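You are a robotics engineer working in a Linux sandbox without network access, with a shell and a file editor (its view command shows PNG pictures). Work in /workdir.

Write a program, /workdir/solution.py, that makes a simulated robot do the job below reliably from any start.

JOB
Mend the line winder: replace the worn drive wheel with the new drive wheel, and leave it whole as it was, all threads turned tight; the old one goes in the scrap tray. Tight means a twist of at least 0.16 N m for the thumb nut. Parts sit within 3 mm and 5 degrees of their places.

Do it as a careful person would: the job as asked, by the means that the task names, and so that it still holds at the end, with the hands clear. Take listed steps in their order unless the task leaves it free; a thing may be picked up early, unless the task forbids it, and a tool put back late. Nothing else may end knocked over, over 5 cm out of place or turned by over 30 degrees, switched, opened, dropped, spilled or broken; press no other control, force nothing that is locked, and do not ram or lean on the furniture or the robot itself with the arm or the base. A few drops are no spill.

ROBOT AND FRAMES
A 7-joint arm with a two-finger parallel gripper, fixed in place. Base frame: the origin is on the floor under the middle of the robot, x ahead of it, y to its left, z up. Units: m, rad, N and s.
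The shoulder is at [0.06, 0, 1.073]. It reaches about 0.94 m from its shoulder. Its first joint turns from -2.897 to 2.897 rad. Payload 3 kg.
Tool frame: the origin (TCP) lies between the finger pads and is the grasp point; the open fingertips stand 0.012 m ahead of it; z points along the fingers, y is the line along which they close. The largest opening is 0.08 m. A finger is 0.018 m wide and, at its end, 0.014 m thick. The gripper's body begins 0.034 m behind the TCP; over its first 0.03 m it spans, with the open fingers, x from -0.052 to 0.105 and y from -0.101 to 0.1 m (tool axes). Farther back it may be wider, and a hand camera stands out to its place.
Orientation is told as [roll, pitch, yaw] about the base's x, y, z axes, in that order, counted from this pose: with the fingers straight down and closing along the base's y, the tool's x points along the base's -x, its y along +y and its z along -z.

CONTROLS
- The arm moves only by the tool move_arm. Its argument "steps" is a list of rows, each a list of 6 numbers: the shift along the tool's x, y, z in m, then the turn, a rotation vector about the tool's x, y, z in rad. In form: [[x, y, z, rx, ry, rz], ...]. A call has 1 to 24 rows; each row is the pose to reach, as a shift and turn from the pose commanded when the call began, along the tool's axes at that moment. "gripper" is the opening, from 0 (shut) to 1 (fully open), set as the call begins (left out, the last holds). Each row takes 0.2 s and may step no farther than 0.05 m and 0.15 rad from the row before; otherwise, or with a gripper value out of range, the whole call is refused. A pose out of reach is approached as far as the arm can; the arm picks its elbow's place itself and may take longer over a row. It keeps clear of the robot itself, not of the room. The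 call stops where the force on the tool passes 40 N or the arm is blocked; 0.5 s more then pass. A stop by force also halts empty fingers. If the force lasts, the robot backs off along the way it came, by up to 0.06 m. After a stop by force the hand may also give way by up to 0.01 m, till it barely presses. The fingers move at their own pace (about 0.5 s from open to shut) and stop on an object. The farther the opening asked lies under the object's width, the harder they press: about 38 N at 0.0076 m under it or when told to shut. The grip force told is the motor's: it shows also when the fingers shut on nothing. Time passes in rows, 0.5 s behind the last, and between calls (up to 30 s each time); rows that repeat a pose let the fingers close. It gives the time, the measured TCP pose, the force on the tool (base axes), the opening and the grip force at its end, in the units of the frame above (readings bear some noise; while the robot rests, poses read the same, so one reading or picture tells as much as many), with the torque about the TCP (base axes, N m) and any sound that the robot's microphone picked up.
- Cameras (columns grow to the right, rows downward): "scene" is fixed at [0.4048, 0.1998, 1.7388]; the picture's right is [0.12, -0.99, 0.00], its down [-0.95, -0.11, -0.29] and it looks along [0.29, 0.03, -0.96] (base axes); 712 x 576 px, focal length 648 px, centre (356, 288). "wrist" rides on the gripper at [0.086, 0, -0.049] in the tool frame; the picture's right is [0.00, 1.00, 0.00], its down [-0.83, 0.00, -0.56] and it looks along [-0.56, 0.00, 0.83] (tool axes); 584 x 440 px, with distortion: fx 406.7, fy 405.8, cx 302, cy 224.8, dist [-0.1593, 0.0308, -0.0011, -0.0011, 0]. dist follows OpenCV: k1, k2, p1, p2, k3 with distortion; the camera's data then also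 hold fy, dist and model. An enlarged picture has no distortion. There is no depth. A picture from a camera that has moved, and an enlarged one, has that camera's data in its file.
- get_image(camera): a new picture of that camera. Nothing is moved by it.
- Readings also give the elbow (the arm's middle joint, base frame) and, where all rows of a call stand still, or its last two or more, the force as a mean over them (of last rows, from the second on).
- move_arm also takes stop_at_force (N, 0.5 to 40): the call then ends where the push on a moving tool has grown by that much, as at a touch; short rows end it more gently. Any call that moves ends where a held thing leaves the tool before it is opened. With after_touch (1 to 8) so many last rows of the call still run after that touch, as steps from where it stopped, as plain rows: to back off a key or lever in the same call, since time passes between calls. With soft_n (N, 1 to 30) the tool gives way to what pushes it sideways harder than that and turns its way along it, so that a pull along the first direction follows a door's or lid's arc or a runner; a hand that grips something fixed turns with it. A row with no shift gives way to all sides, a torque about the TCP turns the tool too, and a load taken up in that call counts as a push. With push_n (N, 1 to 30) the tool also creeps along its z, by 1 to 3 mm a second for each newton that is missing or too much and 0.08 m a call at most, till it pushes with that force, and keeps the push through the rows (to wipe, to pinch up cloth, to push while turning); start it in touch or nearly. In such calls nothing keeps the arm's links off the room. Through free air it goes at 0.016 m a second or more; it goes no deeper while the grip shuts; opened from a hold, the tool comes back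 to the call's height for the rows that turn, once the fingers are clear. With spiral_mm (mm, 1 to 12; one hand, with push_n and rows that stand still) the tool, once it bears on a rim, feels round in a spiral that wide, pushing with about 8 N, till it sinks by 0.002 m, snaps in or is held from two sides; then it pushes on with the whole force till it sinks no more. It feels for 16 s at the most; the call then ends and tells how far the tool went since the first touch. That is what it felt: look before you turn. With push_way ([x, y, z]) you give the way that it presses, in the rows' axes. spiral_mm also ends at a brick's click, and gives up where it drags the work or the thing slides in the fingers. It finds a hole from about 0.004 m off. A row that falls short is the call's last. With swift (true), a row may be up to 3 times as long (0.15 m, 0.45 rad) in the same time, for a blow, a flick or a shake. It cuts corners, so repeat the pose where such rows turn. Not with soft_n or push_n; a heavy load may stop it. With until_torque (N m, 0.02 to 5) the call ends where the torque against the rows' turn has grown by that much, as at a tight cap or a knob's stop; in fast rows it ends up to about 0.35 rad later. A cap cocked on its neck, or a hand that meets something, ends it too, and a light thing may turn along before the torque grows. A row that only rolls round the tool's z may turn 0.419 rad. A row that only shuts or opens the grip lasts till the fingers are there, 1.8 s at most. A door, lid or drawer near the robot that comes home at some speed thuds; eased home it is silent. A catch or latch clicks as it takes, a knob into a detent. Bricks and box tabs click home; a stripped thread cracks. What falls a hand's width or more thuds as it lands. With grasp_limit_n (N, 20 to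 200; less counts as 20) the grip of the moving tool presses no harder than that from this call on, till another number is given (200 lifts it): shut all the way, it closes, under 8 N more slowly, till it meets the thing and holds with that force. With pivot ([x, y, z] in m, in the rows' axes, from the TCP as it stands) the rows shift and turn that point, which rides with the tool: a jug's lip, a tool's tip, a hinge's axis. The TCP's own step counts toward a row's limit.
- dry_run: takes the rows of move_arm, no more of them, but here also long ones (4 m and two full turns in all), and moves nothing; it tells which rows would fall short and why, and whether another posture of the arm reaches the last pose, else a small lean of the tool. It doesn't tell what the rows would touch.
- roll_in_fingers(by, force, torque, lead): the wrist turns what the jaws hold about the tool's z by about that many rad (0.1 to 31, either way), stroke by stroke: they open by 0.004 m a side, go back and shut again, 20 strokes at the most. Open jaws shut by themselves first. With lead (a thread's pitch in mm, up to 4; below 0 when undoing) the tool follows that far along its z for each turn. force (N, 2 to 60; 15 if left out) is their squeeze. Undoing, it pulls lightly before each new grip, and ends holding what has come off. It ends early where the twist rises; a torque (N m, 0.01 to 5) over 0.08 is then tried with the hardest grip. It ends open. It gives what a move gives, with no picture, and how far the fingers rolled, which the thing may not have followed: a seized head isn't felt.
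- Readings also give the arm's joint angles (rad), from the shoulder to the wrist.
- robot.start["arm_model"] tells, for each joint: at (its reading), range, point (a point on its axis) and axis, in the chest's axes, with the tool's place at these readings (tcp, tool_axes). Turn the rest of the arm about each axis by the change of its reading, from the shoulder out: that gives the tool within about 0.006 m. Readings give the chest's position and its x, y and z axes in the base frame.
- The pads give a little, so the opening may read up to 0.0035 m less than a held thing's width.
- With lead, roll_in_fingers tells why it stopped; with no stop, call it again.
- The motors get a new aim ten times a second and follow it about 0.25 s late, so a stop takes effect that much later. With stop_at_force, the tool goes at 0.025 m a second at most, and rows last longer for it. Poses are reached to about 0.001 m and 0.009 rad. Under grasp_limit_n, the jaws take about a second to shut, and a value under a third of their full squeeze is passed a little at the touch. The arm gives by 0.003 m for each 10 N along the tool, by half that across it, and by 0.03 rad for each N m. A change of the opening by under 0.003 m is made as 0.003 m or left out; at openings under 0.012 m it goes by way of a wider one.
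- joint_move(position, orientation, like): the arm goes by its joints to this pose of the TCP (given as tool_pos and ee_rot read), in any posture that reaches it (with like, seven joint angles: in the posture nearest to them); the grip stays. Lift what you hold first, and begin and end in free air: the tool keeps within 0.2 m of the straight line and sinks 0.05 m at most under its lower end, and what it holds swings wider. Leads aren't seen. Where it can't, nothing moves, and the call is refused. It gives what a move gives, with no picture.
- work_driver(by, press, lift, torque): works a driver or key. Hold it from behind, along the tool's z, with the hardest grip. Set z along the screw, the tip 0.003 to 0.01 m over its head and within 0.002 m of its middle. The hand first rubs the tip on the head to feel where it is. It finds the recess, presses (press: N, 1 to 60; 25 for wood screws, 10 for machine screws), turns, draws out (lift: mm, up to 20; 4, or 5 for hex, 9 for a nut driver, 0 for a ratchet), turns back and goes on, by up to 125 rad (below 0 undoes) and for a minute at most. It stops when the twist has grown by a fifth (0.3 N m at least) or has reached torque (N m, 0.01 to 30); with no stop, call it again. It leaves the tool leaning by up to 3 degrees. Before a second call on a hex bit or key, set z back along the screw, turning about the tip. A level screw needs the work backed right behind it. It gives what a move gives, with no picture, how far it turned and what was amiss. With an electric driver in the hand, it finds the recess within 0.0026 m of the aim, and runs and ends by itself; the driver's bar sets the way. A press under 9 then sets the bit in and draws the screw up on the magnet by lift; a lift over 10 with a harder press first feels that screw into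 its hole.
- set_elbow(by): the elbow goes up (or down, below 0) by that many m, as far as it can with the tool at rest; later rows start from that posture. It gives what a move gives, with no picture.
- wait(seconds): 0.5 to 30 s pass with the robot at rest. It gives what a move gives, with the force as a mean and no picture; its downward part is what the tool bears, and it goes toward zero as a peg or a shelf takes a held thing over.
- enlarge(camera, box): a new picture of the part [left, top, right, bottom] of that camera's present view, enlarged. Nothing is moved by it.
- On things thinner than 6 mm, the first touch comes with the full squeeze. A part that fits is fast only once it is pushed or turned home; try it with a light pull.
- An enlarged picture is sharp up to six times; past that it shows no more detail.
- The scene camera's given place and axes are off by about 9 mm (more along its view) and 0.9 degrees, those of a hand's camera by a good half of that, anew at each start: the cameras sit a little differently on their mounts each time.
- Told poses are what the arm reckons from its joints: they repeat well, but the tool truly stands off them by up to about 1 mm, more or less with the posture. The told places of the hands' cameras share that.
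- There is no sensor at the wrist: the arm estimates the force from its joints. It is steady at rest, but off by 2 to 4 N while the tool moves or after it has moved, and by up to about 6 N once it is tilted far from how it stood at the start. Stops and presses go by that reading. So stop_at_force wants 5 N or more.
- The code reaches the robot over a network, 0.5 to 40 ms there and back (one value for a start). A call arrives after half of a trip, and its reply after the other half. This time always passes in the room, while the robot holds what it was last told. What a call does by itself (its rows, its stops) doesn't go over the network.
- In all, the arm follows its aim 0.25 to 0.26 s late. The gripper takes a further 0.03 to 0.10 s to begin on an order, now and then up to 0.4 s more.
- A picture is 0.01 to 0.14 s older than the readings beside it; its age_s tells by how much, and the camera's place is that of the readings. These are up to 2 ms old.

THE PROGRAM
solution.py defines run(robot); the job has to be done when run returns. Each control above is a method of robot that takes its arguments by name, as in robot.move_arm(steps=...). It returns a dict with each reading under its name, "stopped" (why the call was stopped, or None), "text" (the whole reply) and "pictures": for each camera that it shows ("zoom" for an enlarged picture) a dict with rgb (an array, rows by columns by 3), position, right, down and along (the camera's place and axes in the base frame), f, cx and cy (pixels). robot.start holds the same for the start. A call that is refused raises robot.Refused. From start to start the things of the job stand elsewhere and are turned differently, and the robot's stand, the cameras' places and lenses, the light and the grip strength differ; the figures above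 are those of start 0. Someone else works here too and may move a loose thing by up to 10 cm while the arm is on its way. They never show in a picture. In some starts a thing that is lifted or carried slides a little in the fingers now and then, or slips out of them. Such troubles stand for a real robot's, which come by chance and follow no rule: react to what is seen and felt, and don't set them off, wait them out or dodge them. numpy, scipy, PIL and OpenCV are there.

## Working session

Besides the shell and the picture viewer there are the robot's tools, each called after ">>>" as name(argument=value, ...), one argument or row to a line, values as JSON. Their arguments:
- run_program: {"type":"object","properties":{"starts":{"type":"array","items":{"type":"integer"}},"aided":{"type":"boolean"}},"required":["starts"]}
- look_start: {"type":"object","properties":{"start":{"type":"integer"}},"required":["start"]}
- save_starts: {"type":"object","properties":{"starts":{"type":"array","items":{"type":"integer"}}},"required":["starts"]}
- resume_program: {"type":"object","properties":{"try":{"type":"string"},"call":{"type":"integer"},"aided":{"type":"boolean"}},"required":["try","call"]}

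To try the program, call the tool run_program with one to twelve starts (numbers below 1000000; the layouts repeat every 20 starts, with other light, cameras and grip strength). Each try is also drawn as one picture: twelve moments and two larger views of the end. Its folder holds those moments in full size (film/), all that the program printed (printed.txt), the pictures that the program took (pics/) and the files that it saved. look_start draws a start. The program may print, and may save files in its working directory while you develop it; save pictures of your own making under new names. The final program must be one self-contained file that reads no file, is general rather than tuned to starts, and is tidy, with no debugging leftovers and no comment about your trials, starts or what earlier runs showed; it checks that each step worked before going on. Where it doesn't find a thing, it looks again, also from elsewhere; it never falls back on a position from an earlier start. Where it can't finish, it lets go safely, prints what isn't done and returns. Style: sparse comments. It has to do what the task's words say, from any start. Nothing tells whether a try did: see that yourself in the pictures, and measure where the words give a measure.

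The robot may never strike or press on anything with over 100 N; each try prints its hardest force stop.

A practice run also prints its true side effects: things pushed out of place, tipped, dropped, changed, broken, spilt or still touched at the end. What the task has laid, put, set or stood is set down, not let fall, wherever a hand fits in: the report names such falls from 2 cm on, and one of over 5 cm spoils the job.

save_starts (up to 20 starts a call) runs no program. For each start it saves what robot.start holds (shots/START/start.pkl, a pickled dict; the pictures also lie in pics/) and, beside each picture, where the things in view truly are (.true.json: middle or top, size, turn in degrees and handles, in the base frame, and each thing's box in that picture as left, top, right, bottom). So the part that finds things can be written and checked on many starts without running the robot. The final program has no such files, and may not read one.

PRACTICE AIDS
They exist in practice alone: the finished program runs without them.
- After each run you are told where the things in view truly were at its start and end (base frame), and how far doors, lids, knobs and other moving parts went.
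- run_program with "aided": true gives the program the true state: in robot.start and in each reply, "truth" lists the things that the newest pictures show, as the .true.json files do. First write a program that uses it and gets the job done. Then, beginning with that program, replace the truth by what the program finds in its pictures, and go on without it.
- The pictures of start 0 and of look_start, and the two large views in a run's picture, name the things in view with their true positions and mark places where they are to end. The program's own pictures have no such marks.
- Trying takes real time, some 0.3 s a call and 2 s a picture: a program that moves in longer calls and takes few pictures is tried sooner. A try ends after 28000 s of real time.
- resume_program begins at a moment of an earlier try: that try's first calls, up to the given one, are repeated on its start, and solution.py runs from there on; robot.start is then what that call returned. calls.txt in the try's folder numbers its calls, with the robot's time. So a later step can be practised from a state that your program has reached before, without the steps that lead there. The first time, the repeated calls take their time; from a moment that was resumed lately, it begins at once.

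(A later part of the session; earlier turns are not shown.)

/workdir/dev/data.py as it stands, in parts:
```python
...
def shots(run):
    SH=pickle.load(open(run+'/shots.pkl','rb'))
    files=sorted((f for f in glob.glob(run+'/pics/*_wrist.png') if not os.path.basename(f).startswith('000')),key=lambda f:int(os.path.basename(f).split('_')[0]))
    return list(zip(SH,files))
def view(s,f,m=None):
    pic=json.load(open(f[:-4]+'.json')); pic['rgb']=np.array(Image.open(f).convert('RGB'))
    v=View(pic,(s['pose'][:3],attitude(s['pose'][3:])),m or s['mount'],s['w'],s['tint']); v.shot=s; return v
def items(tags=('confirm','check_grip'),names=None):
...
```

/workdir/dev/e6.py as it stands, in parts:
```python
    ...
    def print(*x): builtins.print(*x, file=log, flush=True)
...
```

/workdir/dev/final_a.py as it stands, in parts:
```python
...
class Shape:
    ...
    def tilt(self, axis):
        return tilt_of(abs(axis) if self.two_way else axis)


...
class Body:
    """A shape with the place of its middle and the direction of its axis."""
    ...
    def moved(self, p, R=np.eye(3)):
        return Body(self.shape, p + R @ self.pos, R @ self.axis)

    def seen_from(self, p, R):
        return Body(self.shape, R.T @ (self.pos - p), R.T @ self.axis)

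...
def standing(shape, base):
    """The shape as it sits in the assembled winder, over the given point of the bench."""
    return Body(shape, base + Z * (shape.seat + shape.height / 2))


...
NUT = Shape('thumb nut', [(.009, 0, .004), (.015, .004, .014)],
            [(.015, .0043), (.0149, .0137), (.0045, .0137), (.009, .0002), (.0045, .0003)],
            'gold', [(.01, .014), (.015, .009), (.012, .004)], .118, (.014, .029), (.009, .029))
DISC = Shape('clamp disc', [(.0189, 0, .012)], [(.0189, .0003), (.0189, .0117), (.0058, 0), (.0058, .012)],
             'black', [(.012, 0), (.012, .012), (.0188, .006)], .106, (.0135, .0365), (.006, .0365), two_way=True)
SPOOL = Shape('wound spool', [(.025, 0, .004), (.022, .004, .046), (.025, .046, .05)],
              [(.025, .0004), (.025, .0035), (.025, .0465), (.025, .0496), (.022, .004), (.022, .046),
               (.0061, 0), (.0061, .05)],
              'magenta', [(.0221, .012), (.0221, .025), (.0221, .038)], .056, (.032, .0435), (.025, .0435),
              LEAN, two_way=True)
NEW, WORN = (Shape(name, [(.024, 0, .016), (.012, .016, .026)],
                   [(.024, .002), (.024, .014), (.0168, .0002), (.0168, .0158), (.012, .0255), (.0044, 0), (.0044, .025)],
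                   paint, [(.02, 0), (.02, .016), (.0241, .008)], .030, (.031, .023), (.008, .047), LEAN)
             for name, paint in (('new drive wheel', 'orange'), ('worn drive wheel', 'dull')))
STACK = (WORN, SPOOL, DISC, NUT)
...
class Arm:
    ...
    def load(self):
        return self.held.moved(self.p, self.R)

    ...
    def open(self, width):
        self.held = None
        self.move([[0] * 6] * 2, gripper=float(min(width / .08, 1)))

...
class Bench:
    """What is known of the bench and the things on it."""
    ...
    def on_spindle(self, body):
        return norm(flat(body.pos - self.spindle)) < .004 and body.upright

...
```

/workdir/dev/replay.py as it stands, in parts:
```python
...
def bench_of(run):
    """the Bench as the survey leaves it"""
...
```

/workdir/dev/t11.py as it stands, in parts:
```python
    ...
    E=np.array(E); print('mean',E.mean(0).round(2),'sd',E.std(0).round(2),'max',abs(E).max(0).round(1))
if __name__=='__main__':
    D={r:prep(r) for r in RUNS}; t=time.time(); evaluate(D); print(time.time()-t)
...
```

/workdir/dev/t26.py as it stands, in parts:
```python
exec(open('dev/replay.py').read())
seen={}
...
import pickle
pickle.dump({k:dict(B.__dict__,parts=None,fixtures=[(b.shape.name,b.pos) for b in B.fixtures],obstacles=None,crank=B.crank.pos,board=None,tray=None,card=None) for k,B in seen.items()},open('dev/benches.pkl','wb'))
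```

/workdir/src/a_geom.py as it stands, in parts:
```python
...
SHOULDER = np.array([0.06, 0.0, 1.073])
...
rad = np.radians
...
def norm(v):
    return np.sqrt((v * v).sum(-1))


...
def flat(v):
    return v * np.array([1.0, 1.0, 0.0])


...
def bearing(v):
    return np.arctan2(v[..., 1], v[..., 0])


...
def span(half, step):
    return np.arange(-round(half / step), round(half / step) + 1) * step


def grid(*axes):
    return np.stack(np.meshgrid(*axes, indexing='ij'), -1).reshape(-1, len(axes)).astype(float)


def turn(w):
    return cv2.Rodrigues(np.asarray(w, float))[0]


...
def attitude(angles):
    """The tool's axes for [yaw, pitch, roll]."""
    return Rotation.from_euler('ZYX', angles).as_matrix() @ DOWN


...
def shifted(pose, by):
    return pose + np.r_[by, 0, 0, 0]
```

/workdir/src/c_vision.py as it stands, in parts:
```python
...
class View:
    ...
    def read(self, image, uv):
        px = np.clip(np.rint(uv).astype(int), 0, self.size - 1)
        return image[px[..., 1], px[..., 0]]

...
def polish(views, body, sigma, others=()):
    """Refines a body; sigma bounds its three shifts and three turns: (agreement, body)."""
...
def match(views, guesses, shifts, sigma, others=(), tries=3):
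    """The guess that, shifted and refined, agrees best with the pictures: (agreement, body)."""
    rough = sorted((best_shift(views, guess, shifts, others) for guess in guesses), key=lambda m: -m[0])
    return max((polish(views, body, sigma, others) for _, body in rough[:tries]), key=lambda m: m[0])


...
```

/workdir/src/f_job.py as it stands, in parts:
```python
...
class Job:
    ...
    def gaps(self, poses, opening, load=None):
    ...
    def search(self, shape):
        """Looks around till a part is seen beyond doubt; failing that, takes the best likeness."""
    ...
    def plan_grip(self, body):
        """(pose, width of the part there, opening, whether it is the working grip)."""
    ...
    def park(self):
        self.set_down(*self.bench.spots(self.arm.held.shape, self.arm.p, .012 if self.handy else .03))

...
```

View /workdir/pics/a308.png

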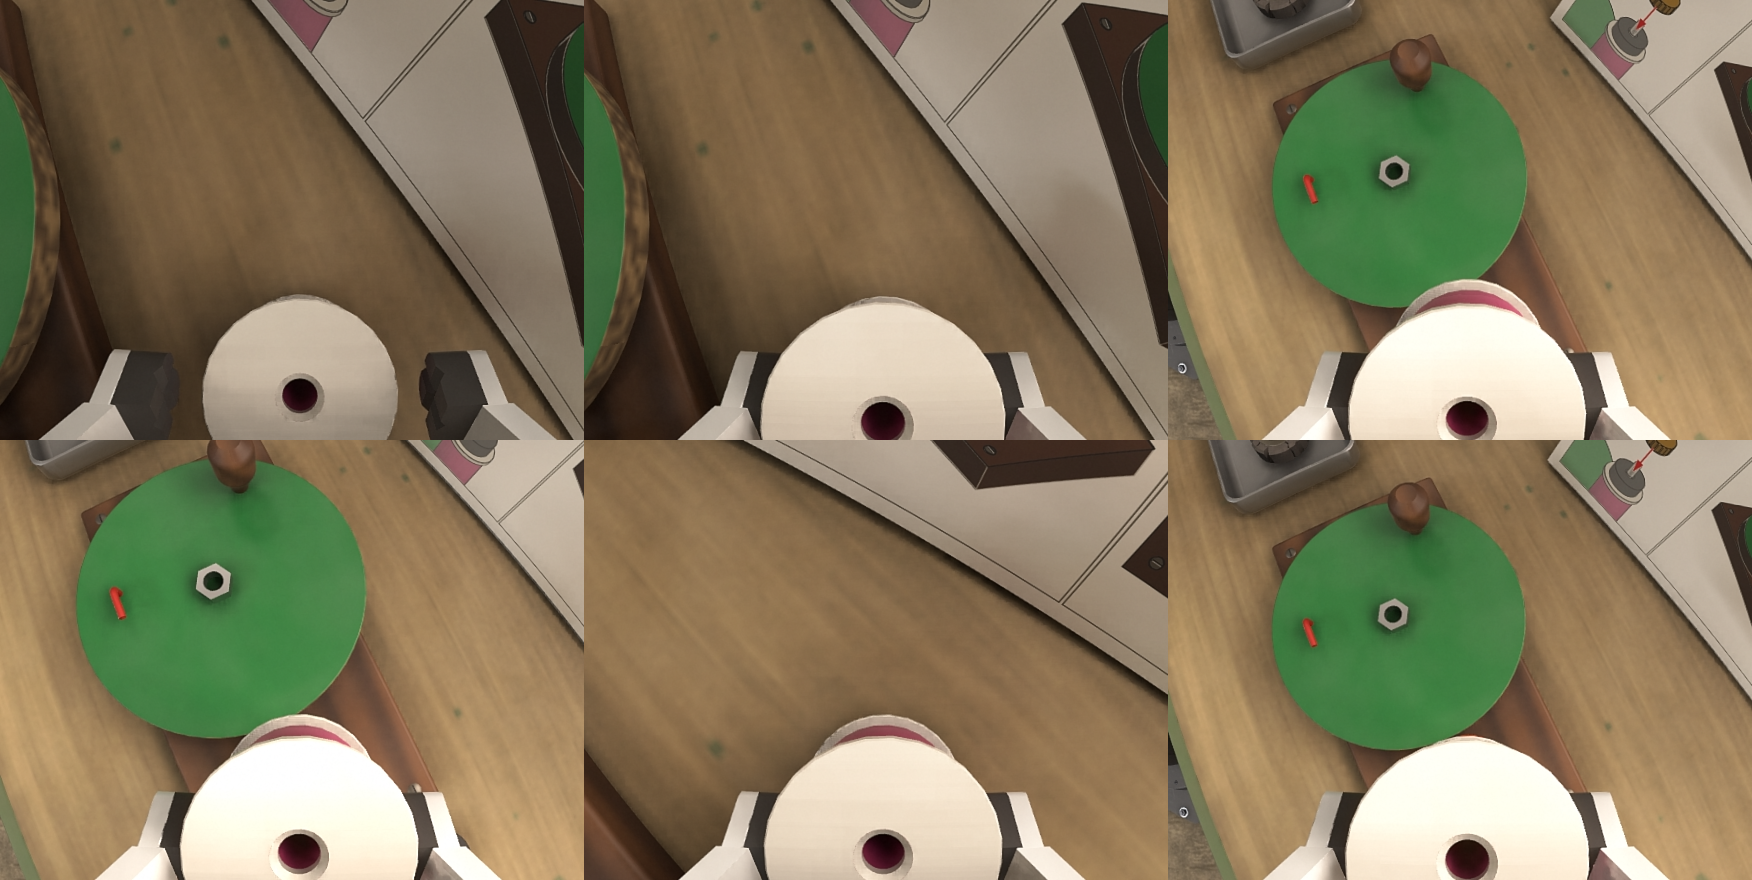

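```bash
cd /workdir; cat dev/data.py | head -40; python3 - <<'E'
import pickle,glob,numpy as np
n=0
for r in sorted(glob.glob('runs/01[2-9]*')+glob.glob('runs/02*')):
    try: S=pickle.load(open(r+'/shots.pkl','rb'))
    except Exception: continue
    for s in S:
        if s['tag']=='check_grip' and s['held'] and s['held'][0] in s['truth']:
            T=s['truth'][s['held'][0]]; t=T.get('tilt') or 0; n+=1
            if 2<t<178 and abs(abs(s['held'][2][2])-(np.cos(.75) if s['held'][0][0] in 'wn' else 1))<.02 and abs(s['pose'][4]-(.75 if s['held'][0][0] in 'wn' else 0))<.03: print(r[5:],s['call'],s['held'][0],t)
print(n)
E
```

```text
exec(open('dev/lib.py').read())
import collections
M={**pickle.load(open('dev/mounts0.pkl','rb')),**pickle.load(open('dev/mounts1.pkl','rb'))}
def shots(run):
    SH=pickle.load(open(run+'/shots.pkl','rb'))
    files=sorted((f for f in glob.glob(run+'/pics/*_wrist.png') if not os.path.basename(f).startswith('000')),key=lambda f:int(os.path.basename(f).split('_')[0]))
    return list(zip(SH,files))
def view(s,f,m=None):
    pic=json.load(open(f[:-4]+'.json')); pic['rgb']=np.array(Image.open(f).convert('RGB'))
    v=View(pic,(s['pose'][:3],attitude(s['pose'][3:])),m or s['mount'],s['w'],s['tint']); v.shot=s; return v
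def items(tags=('confirm','check_grip'),names=None):
  for r,(m,s,c) in M.items():
    V=shots(r); Tsp=[h['truth']['wound spool']['centre'] for h,f in V if 'wound spool' in h['truth']][0]
    off=s-np.r_[Tsp[:2],.74]; n=collections.Counter()
    for h,f in V[10:]:
        tag=h['tag']; p=h['pose'][:3]
        if tag not in tags: continue
        tr={k:Body(SHAPES[k],np.array(t['centre'])+off) for k,t in h['truth'].items() if k in SHAPES and t.get('tilt',0)<3}
        if not tr: continue
        k=min(tr,key=lambda k:norm(tr[k].foot+Z*SHAPES[k].hold[0]-p)+9*(bool(h['held']) and h['held'][0]!=k))
        if norm(flat(tr[k].pos-p))>.008 or (h['held'] and h['held'][0]!=k) or (names and k.split()[0] not in names): continue
        n[k,tag]+=1
        if n[k,tag]>8: continue
        yield r[5:],view(h,f,m),tag,tr[k],[b for j,b in tr.items() if j!=k]+[standing(SPINDLE,s),standing(CRANK,c)]
012_start102 688 thumb nut 3
012_start106 62 thumb nut 3
012_start16 39 thumb nut 3
014_start138 208 wound spool 4
014_start139 165 wound spool 6
014_start139 168 wound spool 6
020_start166 198 wound spool 6
020_start166 202 wound spool 6
020_start166 211 wound spool 4
021_start184 399 wound spool 7
024_start254 80 wound spool 3
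1357
```

```bash
cd /workdir; cat > dev/t27.py <<'E'
exec(open('dev/replay.py').read())
import sys
rng=np.random.default_rng(0)
def test(run,h,f):
    v=view(h,f); p,R=v.tool
    shape=SHAPES[h['held'][0]]; held=Body(shape,h['held'][1],h['held'][2]); load=held.moved(p,R)
    sigma=[.0005,.0005,.001,0,0,0]
    kept=polish([v],load,sigma)
    out=[]
    for a in (-16,-12,-8,-4,4,8,12,16):
        b=held.moved(np.zeros(3),turn(Y*rad(a))).moved(p,R)
        out.append((match([v],[b.moved(-Z*s) for s in (0,.003,.006)],grid([0],[0],span(.002,.001)),sigma,tries=1)[0],a))
    slid=match([v],[load.moved(-Z*s) for s in np.arange(-.003,.013,.003)],grid([0],[0],span(.002,.0005)),sigma)
    s,a=max(out)
    T=h['truth'].get(shape.name,{}).get('tilt')
    return shape.name[:5],kept[0],slid[0],s,a,T,np.degrees(shape.tilt(load.axis))
res=[]
for run in sorted(glob.glob('runs/01[4]*')+glob.glob('runs/02[046]*')+['runs/021_start184']):
    try: S=shots(run)
    except Exception: continue
    for h,f in S:
        if h['tag']=='check_grip' and h['held']:
            r=test(run,h,f); res.append((run,h['call'],*r))
            T=r[5] or 0; T=min(T,180-T)
            if r[3]>max(r[1],r[2])+.02 or (abs(T-r[6])>2.5 and r[6]<3): print(run[5:],h['call'],'%s kept %.2f slid %.2f piv %.2f at %d true %s own %.0f'%r,flush=True)
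pickle.dump(res,open('dev/piv.pkl','wb')); print(len(res))
E
(ulimit -v 3500000; time python3 dev/t27.py)
```

```text
014_start127 44 thumb kept 0.60 slid 0.62 piv 0.69 at -4 true 0 own 0
014_start127 50 thumb kept 0.21 slid 0.73 piv 0.75 at 4 true 0 own 0
014_start127 223 thumb kept 0.69 slid 0.69 piv 0.72 at 4 true 0 own 1
014_start128 41 thumb kept 0.65 slid 0.64 piv 0.77 at 4 true 0 own 0
014_start128 85 wound kept 0.66 slid 0.66 piv 0.75 at -4 true 0 own 0
014_start128 163 wound kept 0.67 slid 0.67 piv 0.74 at -4 true 0 own 0
014_start128 166 wound kept 0.12 slid 0.47 piv 0.69 at -8 true 0 own 0
014_start128 234 thumb kept 0.69 slid 0.70 piv 0.79 at 4 true 0 own 0
014_start128 263 thumb kept 0.64 slid 0.64 piv 0.71 at 4 true 1 own 0
014_start129 41 thumb kept 0.38 slid 0.38 piv 0.41 at -4 true 0 own 0
014_start129 134 new d kept 0.76 slid 0.76 piv 0.83 at -4 true 0 own 0
014_start130 85 wound kept 0.73 slid 0.73 piv 0.83 at -4 true 1 own 0
014_start131 217 thumb kept 0.67 slid 0.67 piv 0.72 at -4 true 0 own 0
014_start131 220 thumb kept 0.60 slid 0.60 piv 0.64 at 4 true 0 own 0
014_start132 136 new d kept 0.82 slid 0.82 piv 0.85 at -4 true 0 own 0
014_start134 86 wound kept 0.67 slid 0.67 piv 0.70 at -4 true 0 own 0
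014_start134 166 wound kept 0.72 slid 0.73 piv 0.76 at -4 true 0 own 0
014_start134 169 wound kept 0.72 slid 0.72 piv 0.77 at -4 true 0 own 0
014_start134 220 thumb kept 0.72 slid 0.72 piv 0.81 at 4 true 0 own 0
014_start134 224 thumb kept 0.66 slid 0.66 piv 0.73 at 4 true 0 own 0
014_start138 208 wound kept 0.66 slid 0.66 piv 0.76 at -4 true 4 own 0
014_start138 259 thumb kept 0.62 slid 0.63 piv 0.68 at 4 true 0 own 0
014_start139 165 wound kept 0.70 slid 0.70 piv 0.40 at -4 true 6 own 0
014_start139 168 wound kept 0.71 slid 0.71 piv 0.77 at -4 true 6 own 0
014_start139 222 thumb kept 0.58 slid 0.60 piv 0.62 at 4 true 1 own 0
020_start161 39 thumb kept 0.64 slid 0.64 piv 0.66 at 4 true 0 own 0
020_start162 44 thumb kept 0.57 slid 0.57 piv 0.63 at 4 true 0 own 0
020_start162 173 wound kept 0.66 slid 0.67 piv 0.70 at -4 true 0 own 0
020_start162 222 thumb kept 0.42 slid 0.43 piv 0.48 at 4 true 0 own 0
020_start162 225 thumb kept 0.44 slid 0.44 piv 0.52 at 4 true 1 own 0
020_start164 136 new d kept 0.75 slid 0.76 piv 0.81 at -4 true 0 own 0
020_start165 42 thumb kept 0.69 slid 0.59 piv 0.72 at -4 true 0 own 0
020_start165 87 wound kept 0.70 slid 0.70 piv 0.78 at -4 true 0 own 0
020_start165 219 thumb kept 0.63 slid 0.63 piv 0.70 at -4 true 1 own 0
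020_start166 198 wound kept 0.76 slid 0.77 piv 0.72 at -4 true 6 own 0
020_start166 202 wound kept 0.79 slid 0.79 piv 0.71 at -4 true 6 own 0
020_start166 211 wound kept 0.83 slid 0.83 piv 0.74 at -4 true 4 own 1
020_start168 42 thumb kept 0.65 slid 0.65 piv 0.71 at 4 true 0 own 0
020_start168 233 thumb kept 0.59 slid 0.59 piv 0.68 at 4 true 0 own 0
020_start170 88 wound kept 0.68 slid 0.67 piv 0.79 at -4 true 1 own 0
020_start170 167 new d kept 0.72 slid 0.73 piv 0.78 at -4 true 0 own 0
020_start175 238 thumb kept 0.59 slid 0.60 piv 0.69 at 4 true 0 own 0
021_start184 173 wound kept 0.71 slid 0.71 piv 0.76 at -4 true 90 own 90
021_start184 399 wound kept 0.63 slid 0.63 piv 0.84 at -4 true 7 own 0
024_start224 42 thumb kept 0.68 slid 0.70 piv 0.76 at 4 true 0 own 0
024_start224 227 thumb kept 0.69 slid 0.70 piv 0.73 at 4 true 1 own 0
024_start240 44 thumb kept 0.56 slid 0.56 piv 0.68 at 4 true 0 own 0
024_start240 217 thumb kept 0.65 slid 0.65 piv 0.72 at 4 true 0 own 0
024_start240 220 thumb kept 0.53 slid 0.53 piv 0.66 at 4 true 0 own 0
024_start241 39 thumb kept 0.44 slid 0.44 piv 0.57 at 4 true 0 own 1
024_start241 83 wound kept 0.60 slid 0.60 piv 0.71 at -4 true 0 own 0
024_start241 185 wound kept 0.69 slid 0.70 piv 0.76 at -4 true 0 own 0
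024_start241 188 wound kept 0.62 slid 0.62 piv 0.82 at -4 true 1 own 0
024_start241 238 thumb kept 0.62 slid 0.62 piv 0.78 at 4 true 0 own 0
024_start243 219 thumb kept 0.45 slid 0.46 piv 0.50 at 4 true 1 own 0
024_start245 42 thumb kept 0.13 slid 0.70 piv 0.75 at 4 true 0 own 0
024_start245 192 wound kept 0.64 slid 0.65 piv 0.77 at -4 true 0 own 0
024_start245 195 wound kept 0.62 slid 0.62 piv 0.69 at -4 true 1 own 0
024_start245 250 thumb kept 0.56 slid 0.56 piv 0.66 at 4 true 0 own 0
024_start247 195 clamp kept 0.59 slid 0.59 piv 0.64 at 4 true 0 own 0
024_start248 42 thumb kept 0.70 slid 0.73 piv 0.80 at 4 true 0 own 0
024_start251 41 thumb kept 0.59 slid 0.58 piv 0.73 at 4 true 0 own 0
024_start251 239 thumb kept 0.69 slid 0.69 piv 0.79 at 4 true 0 own 0
024_start251 242 thumb kept 0.66 slid 0.66 piv 0.74 at 4 true 0 own 0
024_start254 80 wound kept 0.64 slid 0.65 piv 0.75 at -4 true 3 own 0
024_start256 245 thumb kept 0.59 slid 0.60 piv 0.71 at 4 true 0 own 0
024_start259 42 thumb kept 0.63 slid 0.63 piv 0.65 at 4 true 0 own 0
026_start241 42 thumb kept 0.62 slid 0.63 piv 0.79 at 4 true 0 own 0
026_start241 223 thumb kept 0.68 slid 0.70 piv 0.79 at 4 true 0 own 0
026_start251 42 thumb kept 0.59 slid 0.61 piv 0.77 at 4 true 0 own 0
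026_start251 220 thumb kept 0.68 slid 0.68 piv 0.77 at 4 true 1 own 0
026_start251 223 thumb kept 0.63 slid 0.64 piv 0.71 at 4 true 1 own 0
026_start262 40 thumb kept 0.59 slid 0.60 piv 0.70 at 4 true 0 own 0
026_start262 214 thumb kept 0.56 slid 0.58 piv 0.71 at 4 true 0 own 0
026_start262 217 thumb kept 0.63 slid 0.63 piv 0.70 at -4 true 0 own 0
026_start264 40 thumb kept 0.56 slid 0.55 piv 0.69 at 4 true 0 own 0
026_start264 234 thumb kept 0.73 slid 0.73 piv 0.80 at 4 true 0 own 0
026_start266 42 thumb kept 0.56 slid 0.56 piv 0.67 at -4 true 0 own 0
026_start266 215 thumb kept 0.67 slid 0.67 piv 0.73 at -4 true 0 own 0
026_start269 39 thumb kept 0.67 slid 0.67 piv 0.69 at 4 true 0 own 0
026_start277 41 thumb kept 0.65 slid 0.64 piv 0.69 at -4 true 0 own 0
026_start277 135 new d kept 0.72 slid 0.72 piv 0.75 at -4 true 0 own 0
026_start277 218 thumb kept 0.62 slid 0.62 piv 0.68 at -4 true 0 own 0
026_start278 41 thumb kept 0.68 slid 0.69 piv 0.73 at 4 true 0 own 0
602
real	3m16.785s
user	2m56.527s
sys	0m8.710s
```

```bash
cd /workdir; cat src/*.py | cmp - solution.py && cmp solution.py dev/final_a.py && cmp solution.py runs/027_start300/solution.py && echo "solution.py = src = the version tried in run 027"; ls runs | tail -3; cat dev/lib.py; grep -n -A12 "def spots" src/e_bench.py
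```

```text
solution.py = src = the version tried in run 027
027_start309
027_start310
027_start311
import glob,pickle,json,time
for f in sorted(glob.glob('/workdir/src/*.py')): exec(compile(open(f).read(),f,'exec'))
def overlay(view,bodies,half=90,K=3,centre=None):
    im=cv2.resize(view.rgb,None,fx=K,fy=K,interpolation=cv2.INTER_CUBIC)
    for b in bodies:
        P,_=view.outline(b,[o for o in bodies if o is not b])
        for p in view.project(b.to_world(P)): cv2.circle(im,tuple(int(round(a)) for a in (p+.5)*K-.5),1,(0,255,255),-1)
    c=view.project(bodies[0].pos) if centre is None else centre
    c=np.clip(c,half,view.size-half)
    return cv2.getRectSubPix(im,(int(2*half*K),int(2*half*K)),tuple(float(a) for a in c*K))
def sheet(ims,cols,name='/workdir/pics/a.png'):
    h=max(i.shape[0] for i in ims); w=max(i.shape[1] for i in ims)
    W=np.zeros((h*((len(ims)+cols-1)//cols),w*cols,3),np.uint8)
    for k,i in enumerate(ims): W[(k//cols)*h:(k//cols)*h+i.shape[0],(k%cols)*w:(k%cols)*w+i.shape[1]]=i
    cv2.imwrite(name,W[:,:,::-1])
import os
from scipy.optimize import least_squares
from PIL import Image
def load(run,mount=None):
    """the wrist views of a run, in order"""
    SH=pickle.load(open(run+'/shots.pkl','rb')); out=[]
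    files=sorted((f for f in glob.glob(run+'/pics/*_wrist.png') if not os.path.basename(f).startswith('000')),key=lambda f:int(os.path.basename(f).split('_')[0]))
    for s,f in zip(SH,files):
        pic=json.load(open(f[:-4]+'.json')); pic['rgb']=np.array(Image.open(f).convert('RGB'))
        v=View(pic,(s['pose'][:3],attitude(s['pose'][3:])),mount or s['mount'],s['w'],s.get('tint',np.zeros(2))); v.shot=s; v.file=f; out.append(v)
    return out
np.set_printoptions(suppress=True,precision=4,linewidth=160)
SHAPES={s.name:s for s in (NUT,DISC,SPOOL,NEW,WORN)}
121:    def spots(self, shape, near, spare):
122-        """Free places for a part, with their costs: close by, clear of the other parts and of the edge."""
123-        cells, room, inland = (a[::4, ::4] for a in (self.cells, self.room, self.inland))
124-        cost = norm(flat(cells - near)) + 1.5 * np.maximum(.11 - inland, 0)
125-        for other in self.parts.values():
126-            apart = norm(flat(cells - other.pos))
127-            room = np.minimum(room, apart - other.shape.radius - .012)
128-            cost += 1.5 * np.maximum((.14 if {shape, other.shape} == {SPOOL, NEW} else .07) - apart, 0)
129-        free = room > shape.radius + spare
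130-        return cells[free], cost[free]
```

```bash
cd /workdir; cat > dev/t28.py <<'E'
exec(open('dev/replay.py').read())
seen={}
for run in sorted(glob.glob('runs/02[0-46]_*')+glob.glob('runs/014_*'))[::-1]:
    k=int(run.split('start')[1])%20
    if k in seen: continue
    m=re.search(r'candidates -> \(\([\d.]+, new \[(.*?)\]',open(run+'/log.txt').read())
    job=bench_of(run); B=job.bench
    seen[k]=dict(B=B,new=np.array(m[1].split(),float),mount=job.mount)
pickle.dump(seen,open('dev/benches.pkl','wb')); print(sorted(seen))
E
(ulimit -v 3500000; time python3 dev/t28.py)
cat > dev/t29.py <<'E'
exec(open('dev/replay.py').read())
import sys,copy
D=pickle.load(open('dev/benches.pkl','rb'))
class FakeArm(Arm):
    def __init__(s,mount): s.mount=mount; s.held=None; s.grip=0; s.width=.08
    def at(s,pose): s.pose=np.array(pose); s.p=s.pose[:3]; s.R=attitude(s.pose[3:])
    def can_reach(s,*a): return True
class Done(Exception): pass
def sim(k):
    d=copy.deepcopy(D[k]); B=d['B']; B.parts={s:standing(s,B.spindle) for s in STACK}; B.parts[NEW]=Body(NEW,d['new'])
    job=Job.__new__(Job); job.bench=B; job.arm=arm=FakeArm(d['mount']); job.bad_poses=[]; job.access=None; job.handy=True
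    arm.at(np.r_[B.spindle+Z*.2,0,0,0]); out={}; 
    def grab(shape):
        body=B.parts[shape]; pose,w,o,job.handy=job.plan_grip(body); g=job.gaps(pose[None],o)[0]
        i=list(B.parts).index(shape)+1+len(B.fixtures); g=np.delete(g,[0,i]).min()
        if B.on_spindle(body) and shape.lean: job.access=pose[3]
        arm.at(pose); del B.parts[shape]; arm.held=body.seen_from(arm.p,arm.R); arm.grip=arm.width=w
        return job.handy,g
    for shape in (NUT,DISC,SPOOL):
        grab(shape)
        if shape is NUT: arm.at(np.r_[arm.p,-2.4+bearing(arm.p-SHOULDER)+np.pi*2-.4,0,0])
        arm.at(shifted(arm.pose,Z*(B.tip+.015-arm.load.lowest)))
        def travel(goal): arm.at(shifted(goal,-Z*.03)); raise Done
        job.travel=travel
        try: job.park()
        except Done: pass
        p=arm.load.pos; B.parts[shape]=Body(shape,p); arm.held=None
        i=norm(flat(B.cells-p)).argmin(); dd=p-B.spindle
        out[shape]=[dd@B.along,dd@B.back,B.inland.ravel()[i],.88-norm(flat(p-SHOULDER))]
    grab(WORN); arm.held=None; ok=[]
    for shape in (NEW,SPOOL,DISC,NUT):
        ok.append(grab(shape)); arm.held=None; B.parts[shape]=standing(shape,B.spindle); arm.at(np.r_[B.spindle+Z*.17,job.access if shape.lean else arm.pose[3],shape.lean,0])
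    return out,ok
def report():
    for k in sorted(D):
        out,ok=sim(k)
        print('%2d'%k,' | '.join('%s u%4d v%4d e%3d r%3d'%(s.name[:3],*(np.array(v)*1e3)) for s,v in out.items()),' gaps',*['%d%s'%(g*1e3,'' if h else '!') for h,g in ok],flush=True)
if __name__=='__main__': report()
E
(ulimit -v 3500000; time python3 dev/t29.py)
```

```text
[0, 1, 2, 3, 4, 5, 6, 7, 8, 9, 10, 11, 12, 13, 14, 15, 16, 17, 18, 19]
 0 thu u -89 v -49 e139 r144 | cla u  -9 v-109 e 80 r234 | wou u-129 v  49 e181 r 37  gaps 15 10 21 19
 1 thu u -89 v -49 e139 r187 | cla u-109 v   9 e189 r125 | wou u  -9 v-109 e 80 r279  gaps 12 8 9 22
 2 thu u -69 v -89 e100 r135 | cla u   9 v-109 e 80 r196 | wou u 109 v-129 e 60 r261  gaps 11 12 15 18
 3 thu u -89 v -49 e139 r319 | cla u -89 v  29 e220 r241 | wou u   9 v-109 e 80 r340  gaps 12 20 13 22
 4 thu u -89 v  49 e215 r131 | cla u -29 v 109 e150 r115 | wou u  29 v-109 e 80 r331  gaps 13 12 8 19
 5 thu u -89 v -69 e120 r246 | cla u -69 v  89 e125 r118 | wou u  -9 v-109 e 80 r323  gaps 32 8 14 19
 6 thu u -89 v -49 e139 r 99 | cla u  -9 v-109 e 80 r196 | wou u-149 v  29 e189 r  0  gaps 17 14 21 19
 7 thu u -89 v -49 e139 r131 | cla u  -9 v-109 e 80 r227 | wou u-129 v-109 e 80 r151  gaps 20 17 21 19
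 8 thu u -89 v  49 e195 r145 | cla u -89 v -49 e139 r230 | wou u   9 v 129 e125 r113  gaps 65 1 15 16
 9 thu u -89 v  49 e207 r118 | cla u  -9 v 109 e169 r104 | wou u-169 v  29 e175 r 88  gaps 19 18 14 19
10 thu u -89 v  49 e223 r187 | cla u -89 v -49 e139 r271 | wou u -49 v 129 e184 r136  gaps 19 12 19 22
11 thu u -89 v -49 e139 r160 | cla u -89 v  29 e220 r 93 | wou u  -9 v-109 e 80 r254  gaps 18 12 13 19
12 thu u -89 v -49 e139 r160 | cla u-109 v   9 e199 r100 | wou u-169 v -29 e160 r 97  gaps 15 12 18 22
13 thu u -89 v -49 e139 r160 | cla u  -9 v-109 e 80 r254 | wou u-169 v -49 e139 r112  gaps 7! 15 21 19
14 thu u -89 v  49 e195 r118 | cla u -89 v -49 e139 r200 | wou u -29 v-109 e 80 r284  gaps 47 12 16 16
15 thu u -89 v -49 e139 r102 | cla u  49 v-109 e 80 r241 | wou u-169 v -69 e120 r 56  gaps 17 21 11 19
16 thu u -69 v -89 e100 r108 | cla u 109 v-129 e 60 r254 | wou u-149 v -69 e120 r 37  gaps 10 12 11 18
17 thu u -89 v  29 e206 r118 | cla u-109 v -49 e139 r177 | wou u-169 v  29 e182 r 77  gaps 21 16 21 13
18 thu u -89 v -29 e160 r192 | cla u-109 v  49 e213 r118 | wou u-169 v  -9 e180 r123  gaps 22 28 14 14
19 thu u -89 v -69 e120 r107 | cla u  -9 v-109 e 80 r185 | wou u  69 v-129 e 60 r243  gaps 7 8 20 19
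real	1m26.420s
user	1m24.647s
sys	0m0.769s

real	0m52.400s
user	0m57.151s
sys	0m0.252s
```

```bash
cd /workdir; cat > dev/t30.py <<'E'
__name__='x'
exec(open('dev/t29.py').read())
W,M,RES=(float(a) for a in sys.argv[1:4])
def spots(self, shape, near, spare):
    cells, room, inland = (a[::4, ::4] for a in (self.cells, self.room, self.inland))
    leeway = np.minimum(inland, .91 - norm(flat(cells - SHOULDER)))
    cost = norm(flat(cells - near)) + (W * np.maximum(M - leeway, 0) if shape is SPOOL else 1.5 * np.maximum(.11 - inland, 0))
    others = list(self.parts.values())
    if RES and SPOOL in self.parts and self.on_spindle(self.parts[SPOOL]) and shape is not SPOOL:
        places, costs = self.spots(SPOOL, self.spindle, spare)
        others.append(Body(SPOOL, places[costs.argmin()]))
    for other in others:
        if other.shape is shape: continue
        apart = norm(flat(cells - other.pos))
        room = np.minimum(room, apart - other.shape.radius - .012)
        cost += 1.5 * np.maximum((.14 if {shape, other.shape} == {SPOOL, NEW} else .07) - apart, 0) * (not self.on_spindle(other))
    free = room > shape.radius + spare
    return cells[free], cost[free]
Bench.spots=spots
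report()
E
export OMP_NUM_THREADS=1 OPENBLAS_NUM_THREADS=1; (ulimit -v 3500000; python3 dev/t30.py 3 .14 0 > /tmp/a.txt & python3 dev/t30.py 3 .14 1 > /tmp/b.txt; wait); cat /tmp/a.txt; echo; cat /tmp/b.txt
```

```text
 0 thu u -89 v -49 e139 r144 | cla u  -9 v-109 e 80 r234 | wou u-169 v -49 e139 r102  gaps 1 21 21 19
 1 thu u -89 v -49 e139 r187 | cla u-109 v   9 e189 r125 | wou u-169 v -29 e160 r127  gaps 34 12 9 22
 2 thu u -69 v -89 e100 r135 | cla u   9 v-109 e 80 r196 | wou u 249 v  69 e168 r108  gaps 10 2 15 18
 3 thu u -89 v -49 e139 r319 | cla u -89 v  29 e220 r241 | wou u-169 v -49 e139 r333  gaps 12 21 13 22
 4 thu u -89 v  49 e215 r131 | cla u -29 v 109 e150 r115 | wou u-149 v   9 e199 r122  gaps 13 48 8 19
 5 thu u -89 v -69 e120 r246 | cla u -69 v  89 e125 r118 | wou u 169 v 129 e140 r150  gaps 32 15 14 19
 6 thu u -89 v -49 e139 r 99 | cla u  -9 v-109 e 80 r196 | wou u 229 v  89 e177 r123  gaps 17 14 21 19
 7 thu u -89 v -49 e139 r131 | cla u  -9 v-109 e 80 r227 | wou u 229 v 109 e197 r115  gaps 20 15 21 19
 8 thu u -89 v  49 e195 r145 | cla u -89 v -49 e139 r230 | wou u -49 v 109 e139 r109  gaps 65 4 15 16
 9 thu u -89 v  49 e207 r118 | cla u  -9 v 109 e169 r104 | wou u-149 v   9 e199 r116  gaps 19 13 14 19
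10 thu u -89 v  49 e223 r187 | cla u -89 v -49 e139 r271 | wou u -49 v 129 e184 r136  gaps 19 12 19 22
11 thu u -89 v -49 e139 r160 | cla u -89 v  29 e220 r 93 | wou u 269 v  69 e164 r165  gaps 12 4 13 19
12 thu u -89 v -49 e139 r160 | cla u-109 v   9 e199 r100 | wou u-169 v -49 e139 r112  gaps 15 15 18 22
13 thu u -89 v -49 e139 r160 | cla u  -9 v-109 e 80 r254 | wou u-169 v -49 e139 r112  gaps 7! 15 21 19
14 thu u -89 v  49 e195 r118 | cla u -89 v -49 e139 r200 | wou u-149 v   9 e199 r116  gaps 24 20 16 16
15 thu u -89 v -49 e139 r102 | cla u  49 v-109 e 80 r241 | wou u-169 v -89 e100 r 68  gaps 17 22 11 19
16 thu u -69 v -89 e100 r108 | cla u 109 v-129 e 60 r254 | wou u 229 v  89 e205 r109  gaps 10 15 11 18
17 thu u -89 v  29 e206 r118 | cla u-109 v -49 e139 r177 | wou u-169 v  -9 e180 r111  gaps 17 14 21 13
18 thu u -89 v -29 e160 r192 | cla u-109 v  49 e213 r118 | wou u-169 v  -9 e180 r123  gaps 22 28 14 14
19 thu u -89 v -69 e120 r107 | cla u  -9 v-109 e 80 r185 | wou u 249 v  69 e185 r108  gaps 7 2 20 19

 0 thu u -69 v -89 e100 r189 | cla u-149 v -49 e139 r113 | wou u -89 v  -9 e180 r109  gaps 14 7 35 19
 1 thu u -69 v -89 e100 r232 | cla u-149 v -49 e139 r154 | wou u -89 v  -9 e180 r153  gaps 13 11 29 19
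 2 thu u -69 v -89 e100 r135 | cla u   9 v-109 e 80 r196 | wou u 249 v  69 e168 r108  gaps 10 2 15 18
 3 thu u -89 v  49 e240 r221 | cla u-149 v   9 e199 r271 | wou u-109 v -49 e139 r323  gaps 28 22 21 18
 4 thu u -89 v  49 e215 r131 | cla u-149 v   9 e199 r122 | wou u  -9 v 129 e130 r108  gaps 29 0 26 16
 5 thu u -89 v -69 e120 r246 | cla u -69 v  89 e125 r118 | wou u 169 v 129 e140 r150  gaps 32 15 14 19
 6 thu u  -9 v-109 e 80 r196 | cla u  69 v-109 e 80 r243 | wou u 229 v  89 e177 r123  gaps 17 14 10 25
 7 thu u  -9 v-109 e 80 r227 | cla u-149 v -69 e120 r108 | wou u -89 v -29 e160 r115  gaps 9 4 52 22
 8 thu u -89 v  49 e195 r145 | cla u -89 v -49 e139 r230 | wou u -49 v 109 e139 r109  gaps 65 4 15 16
 9 thu u -89 v  49 e207 r118 | cla u-109 v  -9 e180 r157 | wou u 149 v 109 e175 r157  gaps 18 4 17 22
10 thu u -89 v  49 e223 r187 | cla u -29 v 109 e212 r162 | wou u -89 v -29 e160 r255  gaps 18 18 19 19
11 thu u -69 v -89 e100 r204 | cla u-129 v -69 e120 r152 | wou u -89 v  -9 e180 r127  gaps 2 7 33 19
12 thu u-129 v -69 e120 r153 | cla u  49 v-109 e 80 r284 | wou u-109 v   9 e199 r100  gaps 14 16 11 23
13 thu u  -9 v-109 e 80 r254 | cla u  69 v-109 e 80 r292 | wou u-109 v -49 e139 r149  gaps 7! 28 10 25
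14 thu u -89 v  49 e195 r118 | cla u -89 v -49 e139 r200 | wou u-149 v   9 e199 r116  gaps 24 20 16 16
15 thu u-129 v -89 e100 r 99 | cla u  49 v-109 e 80 r241 | wou u 249 v  89 e185 r162  gaps 17 8 11 27
16 thu u  -9 v-109 e 80 r164 | cla u 229 v  89 e205 r109 | wou u -89 v -89 e100 r 94  gaps 10 23 14 25
17 thu u-109 v -49 e139 r177 | cla u   9 v-109 e 80 r288 | wou u-109 v  29 e210 r108  gaps 19 19 15 25
18 thu u-109 v -69 e120 r208 | cla u-169 v -29 e160 r137 | wou u-109 v   9 e199 r149  gaps 18 14 42 21
19 thu u -89 v -69 e120 r107 | cla u  -9 v-109 e 80 r185 | wou u 249 v  69 e185 r108  gaps 7 2 20 19
```

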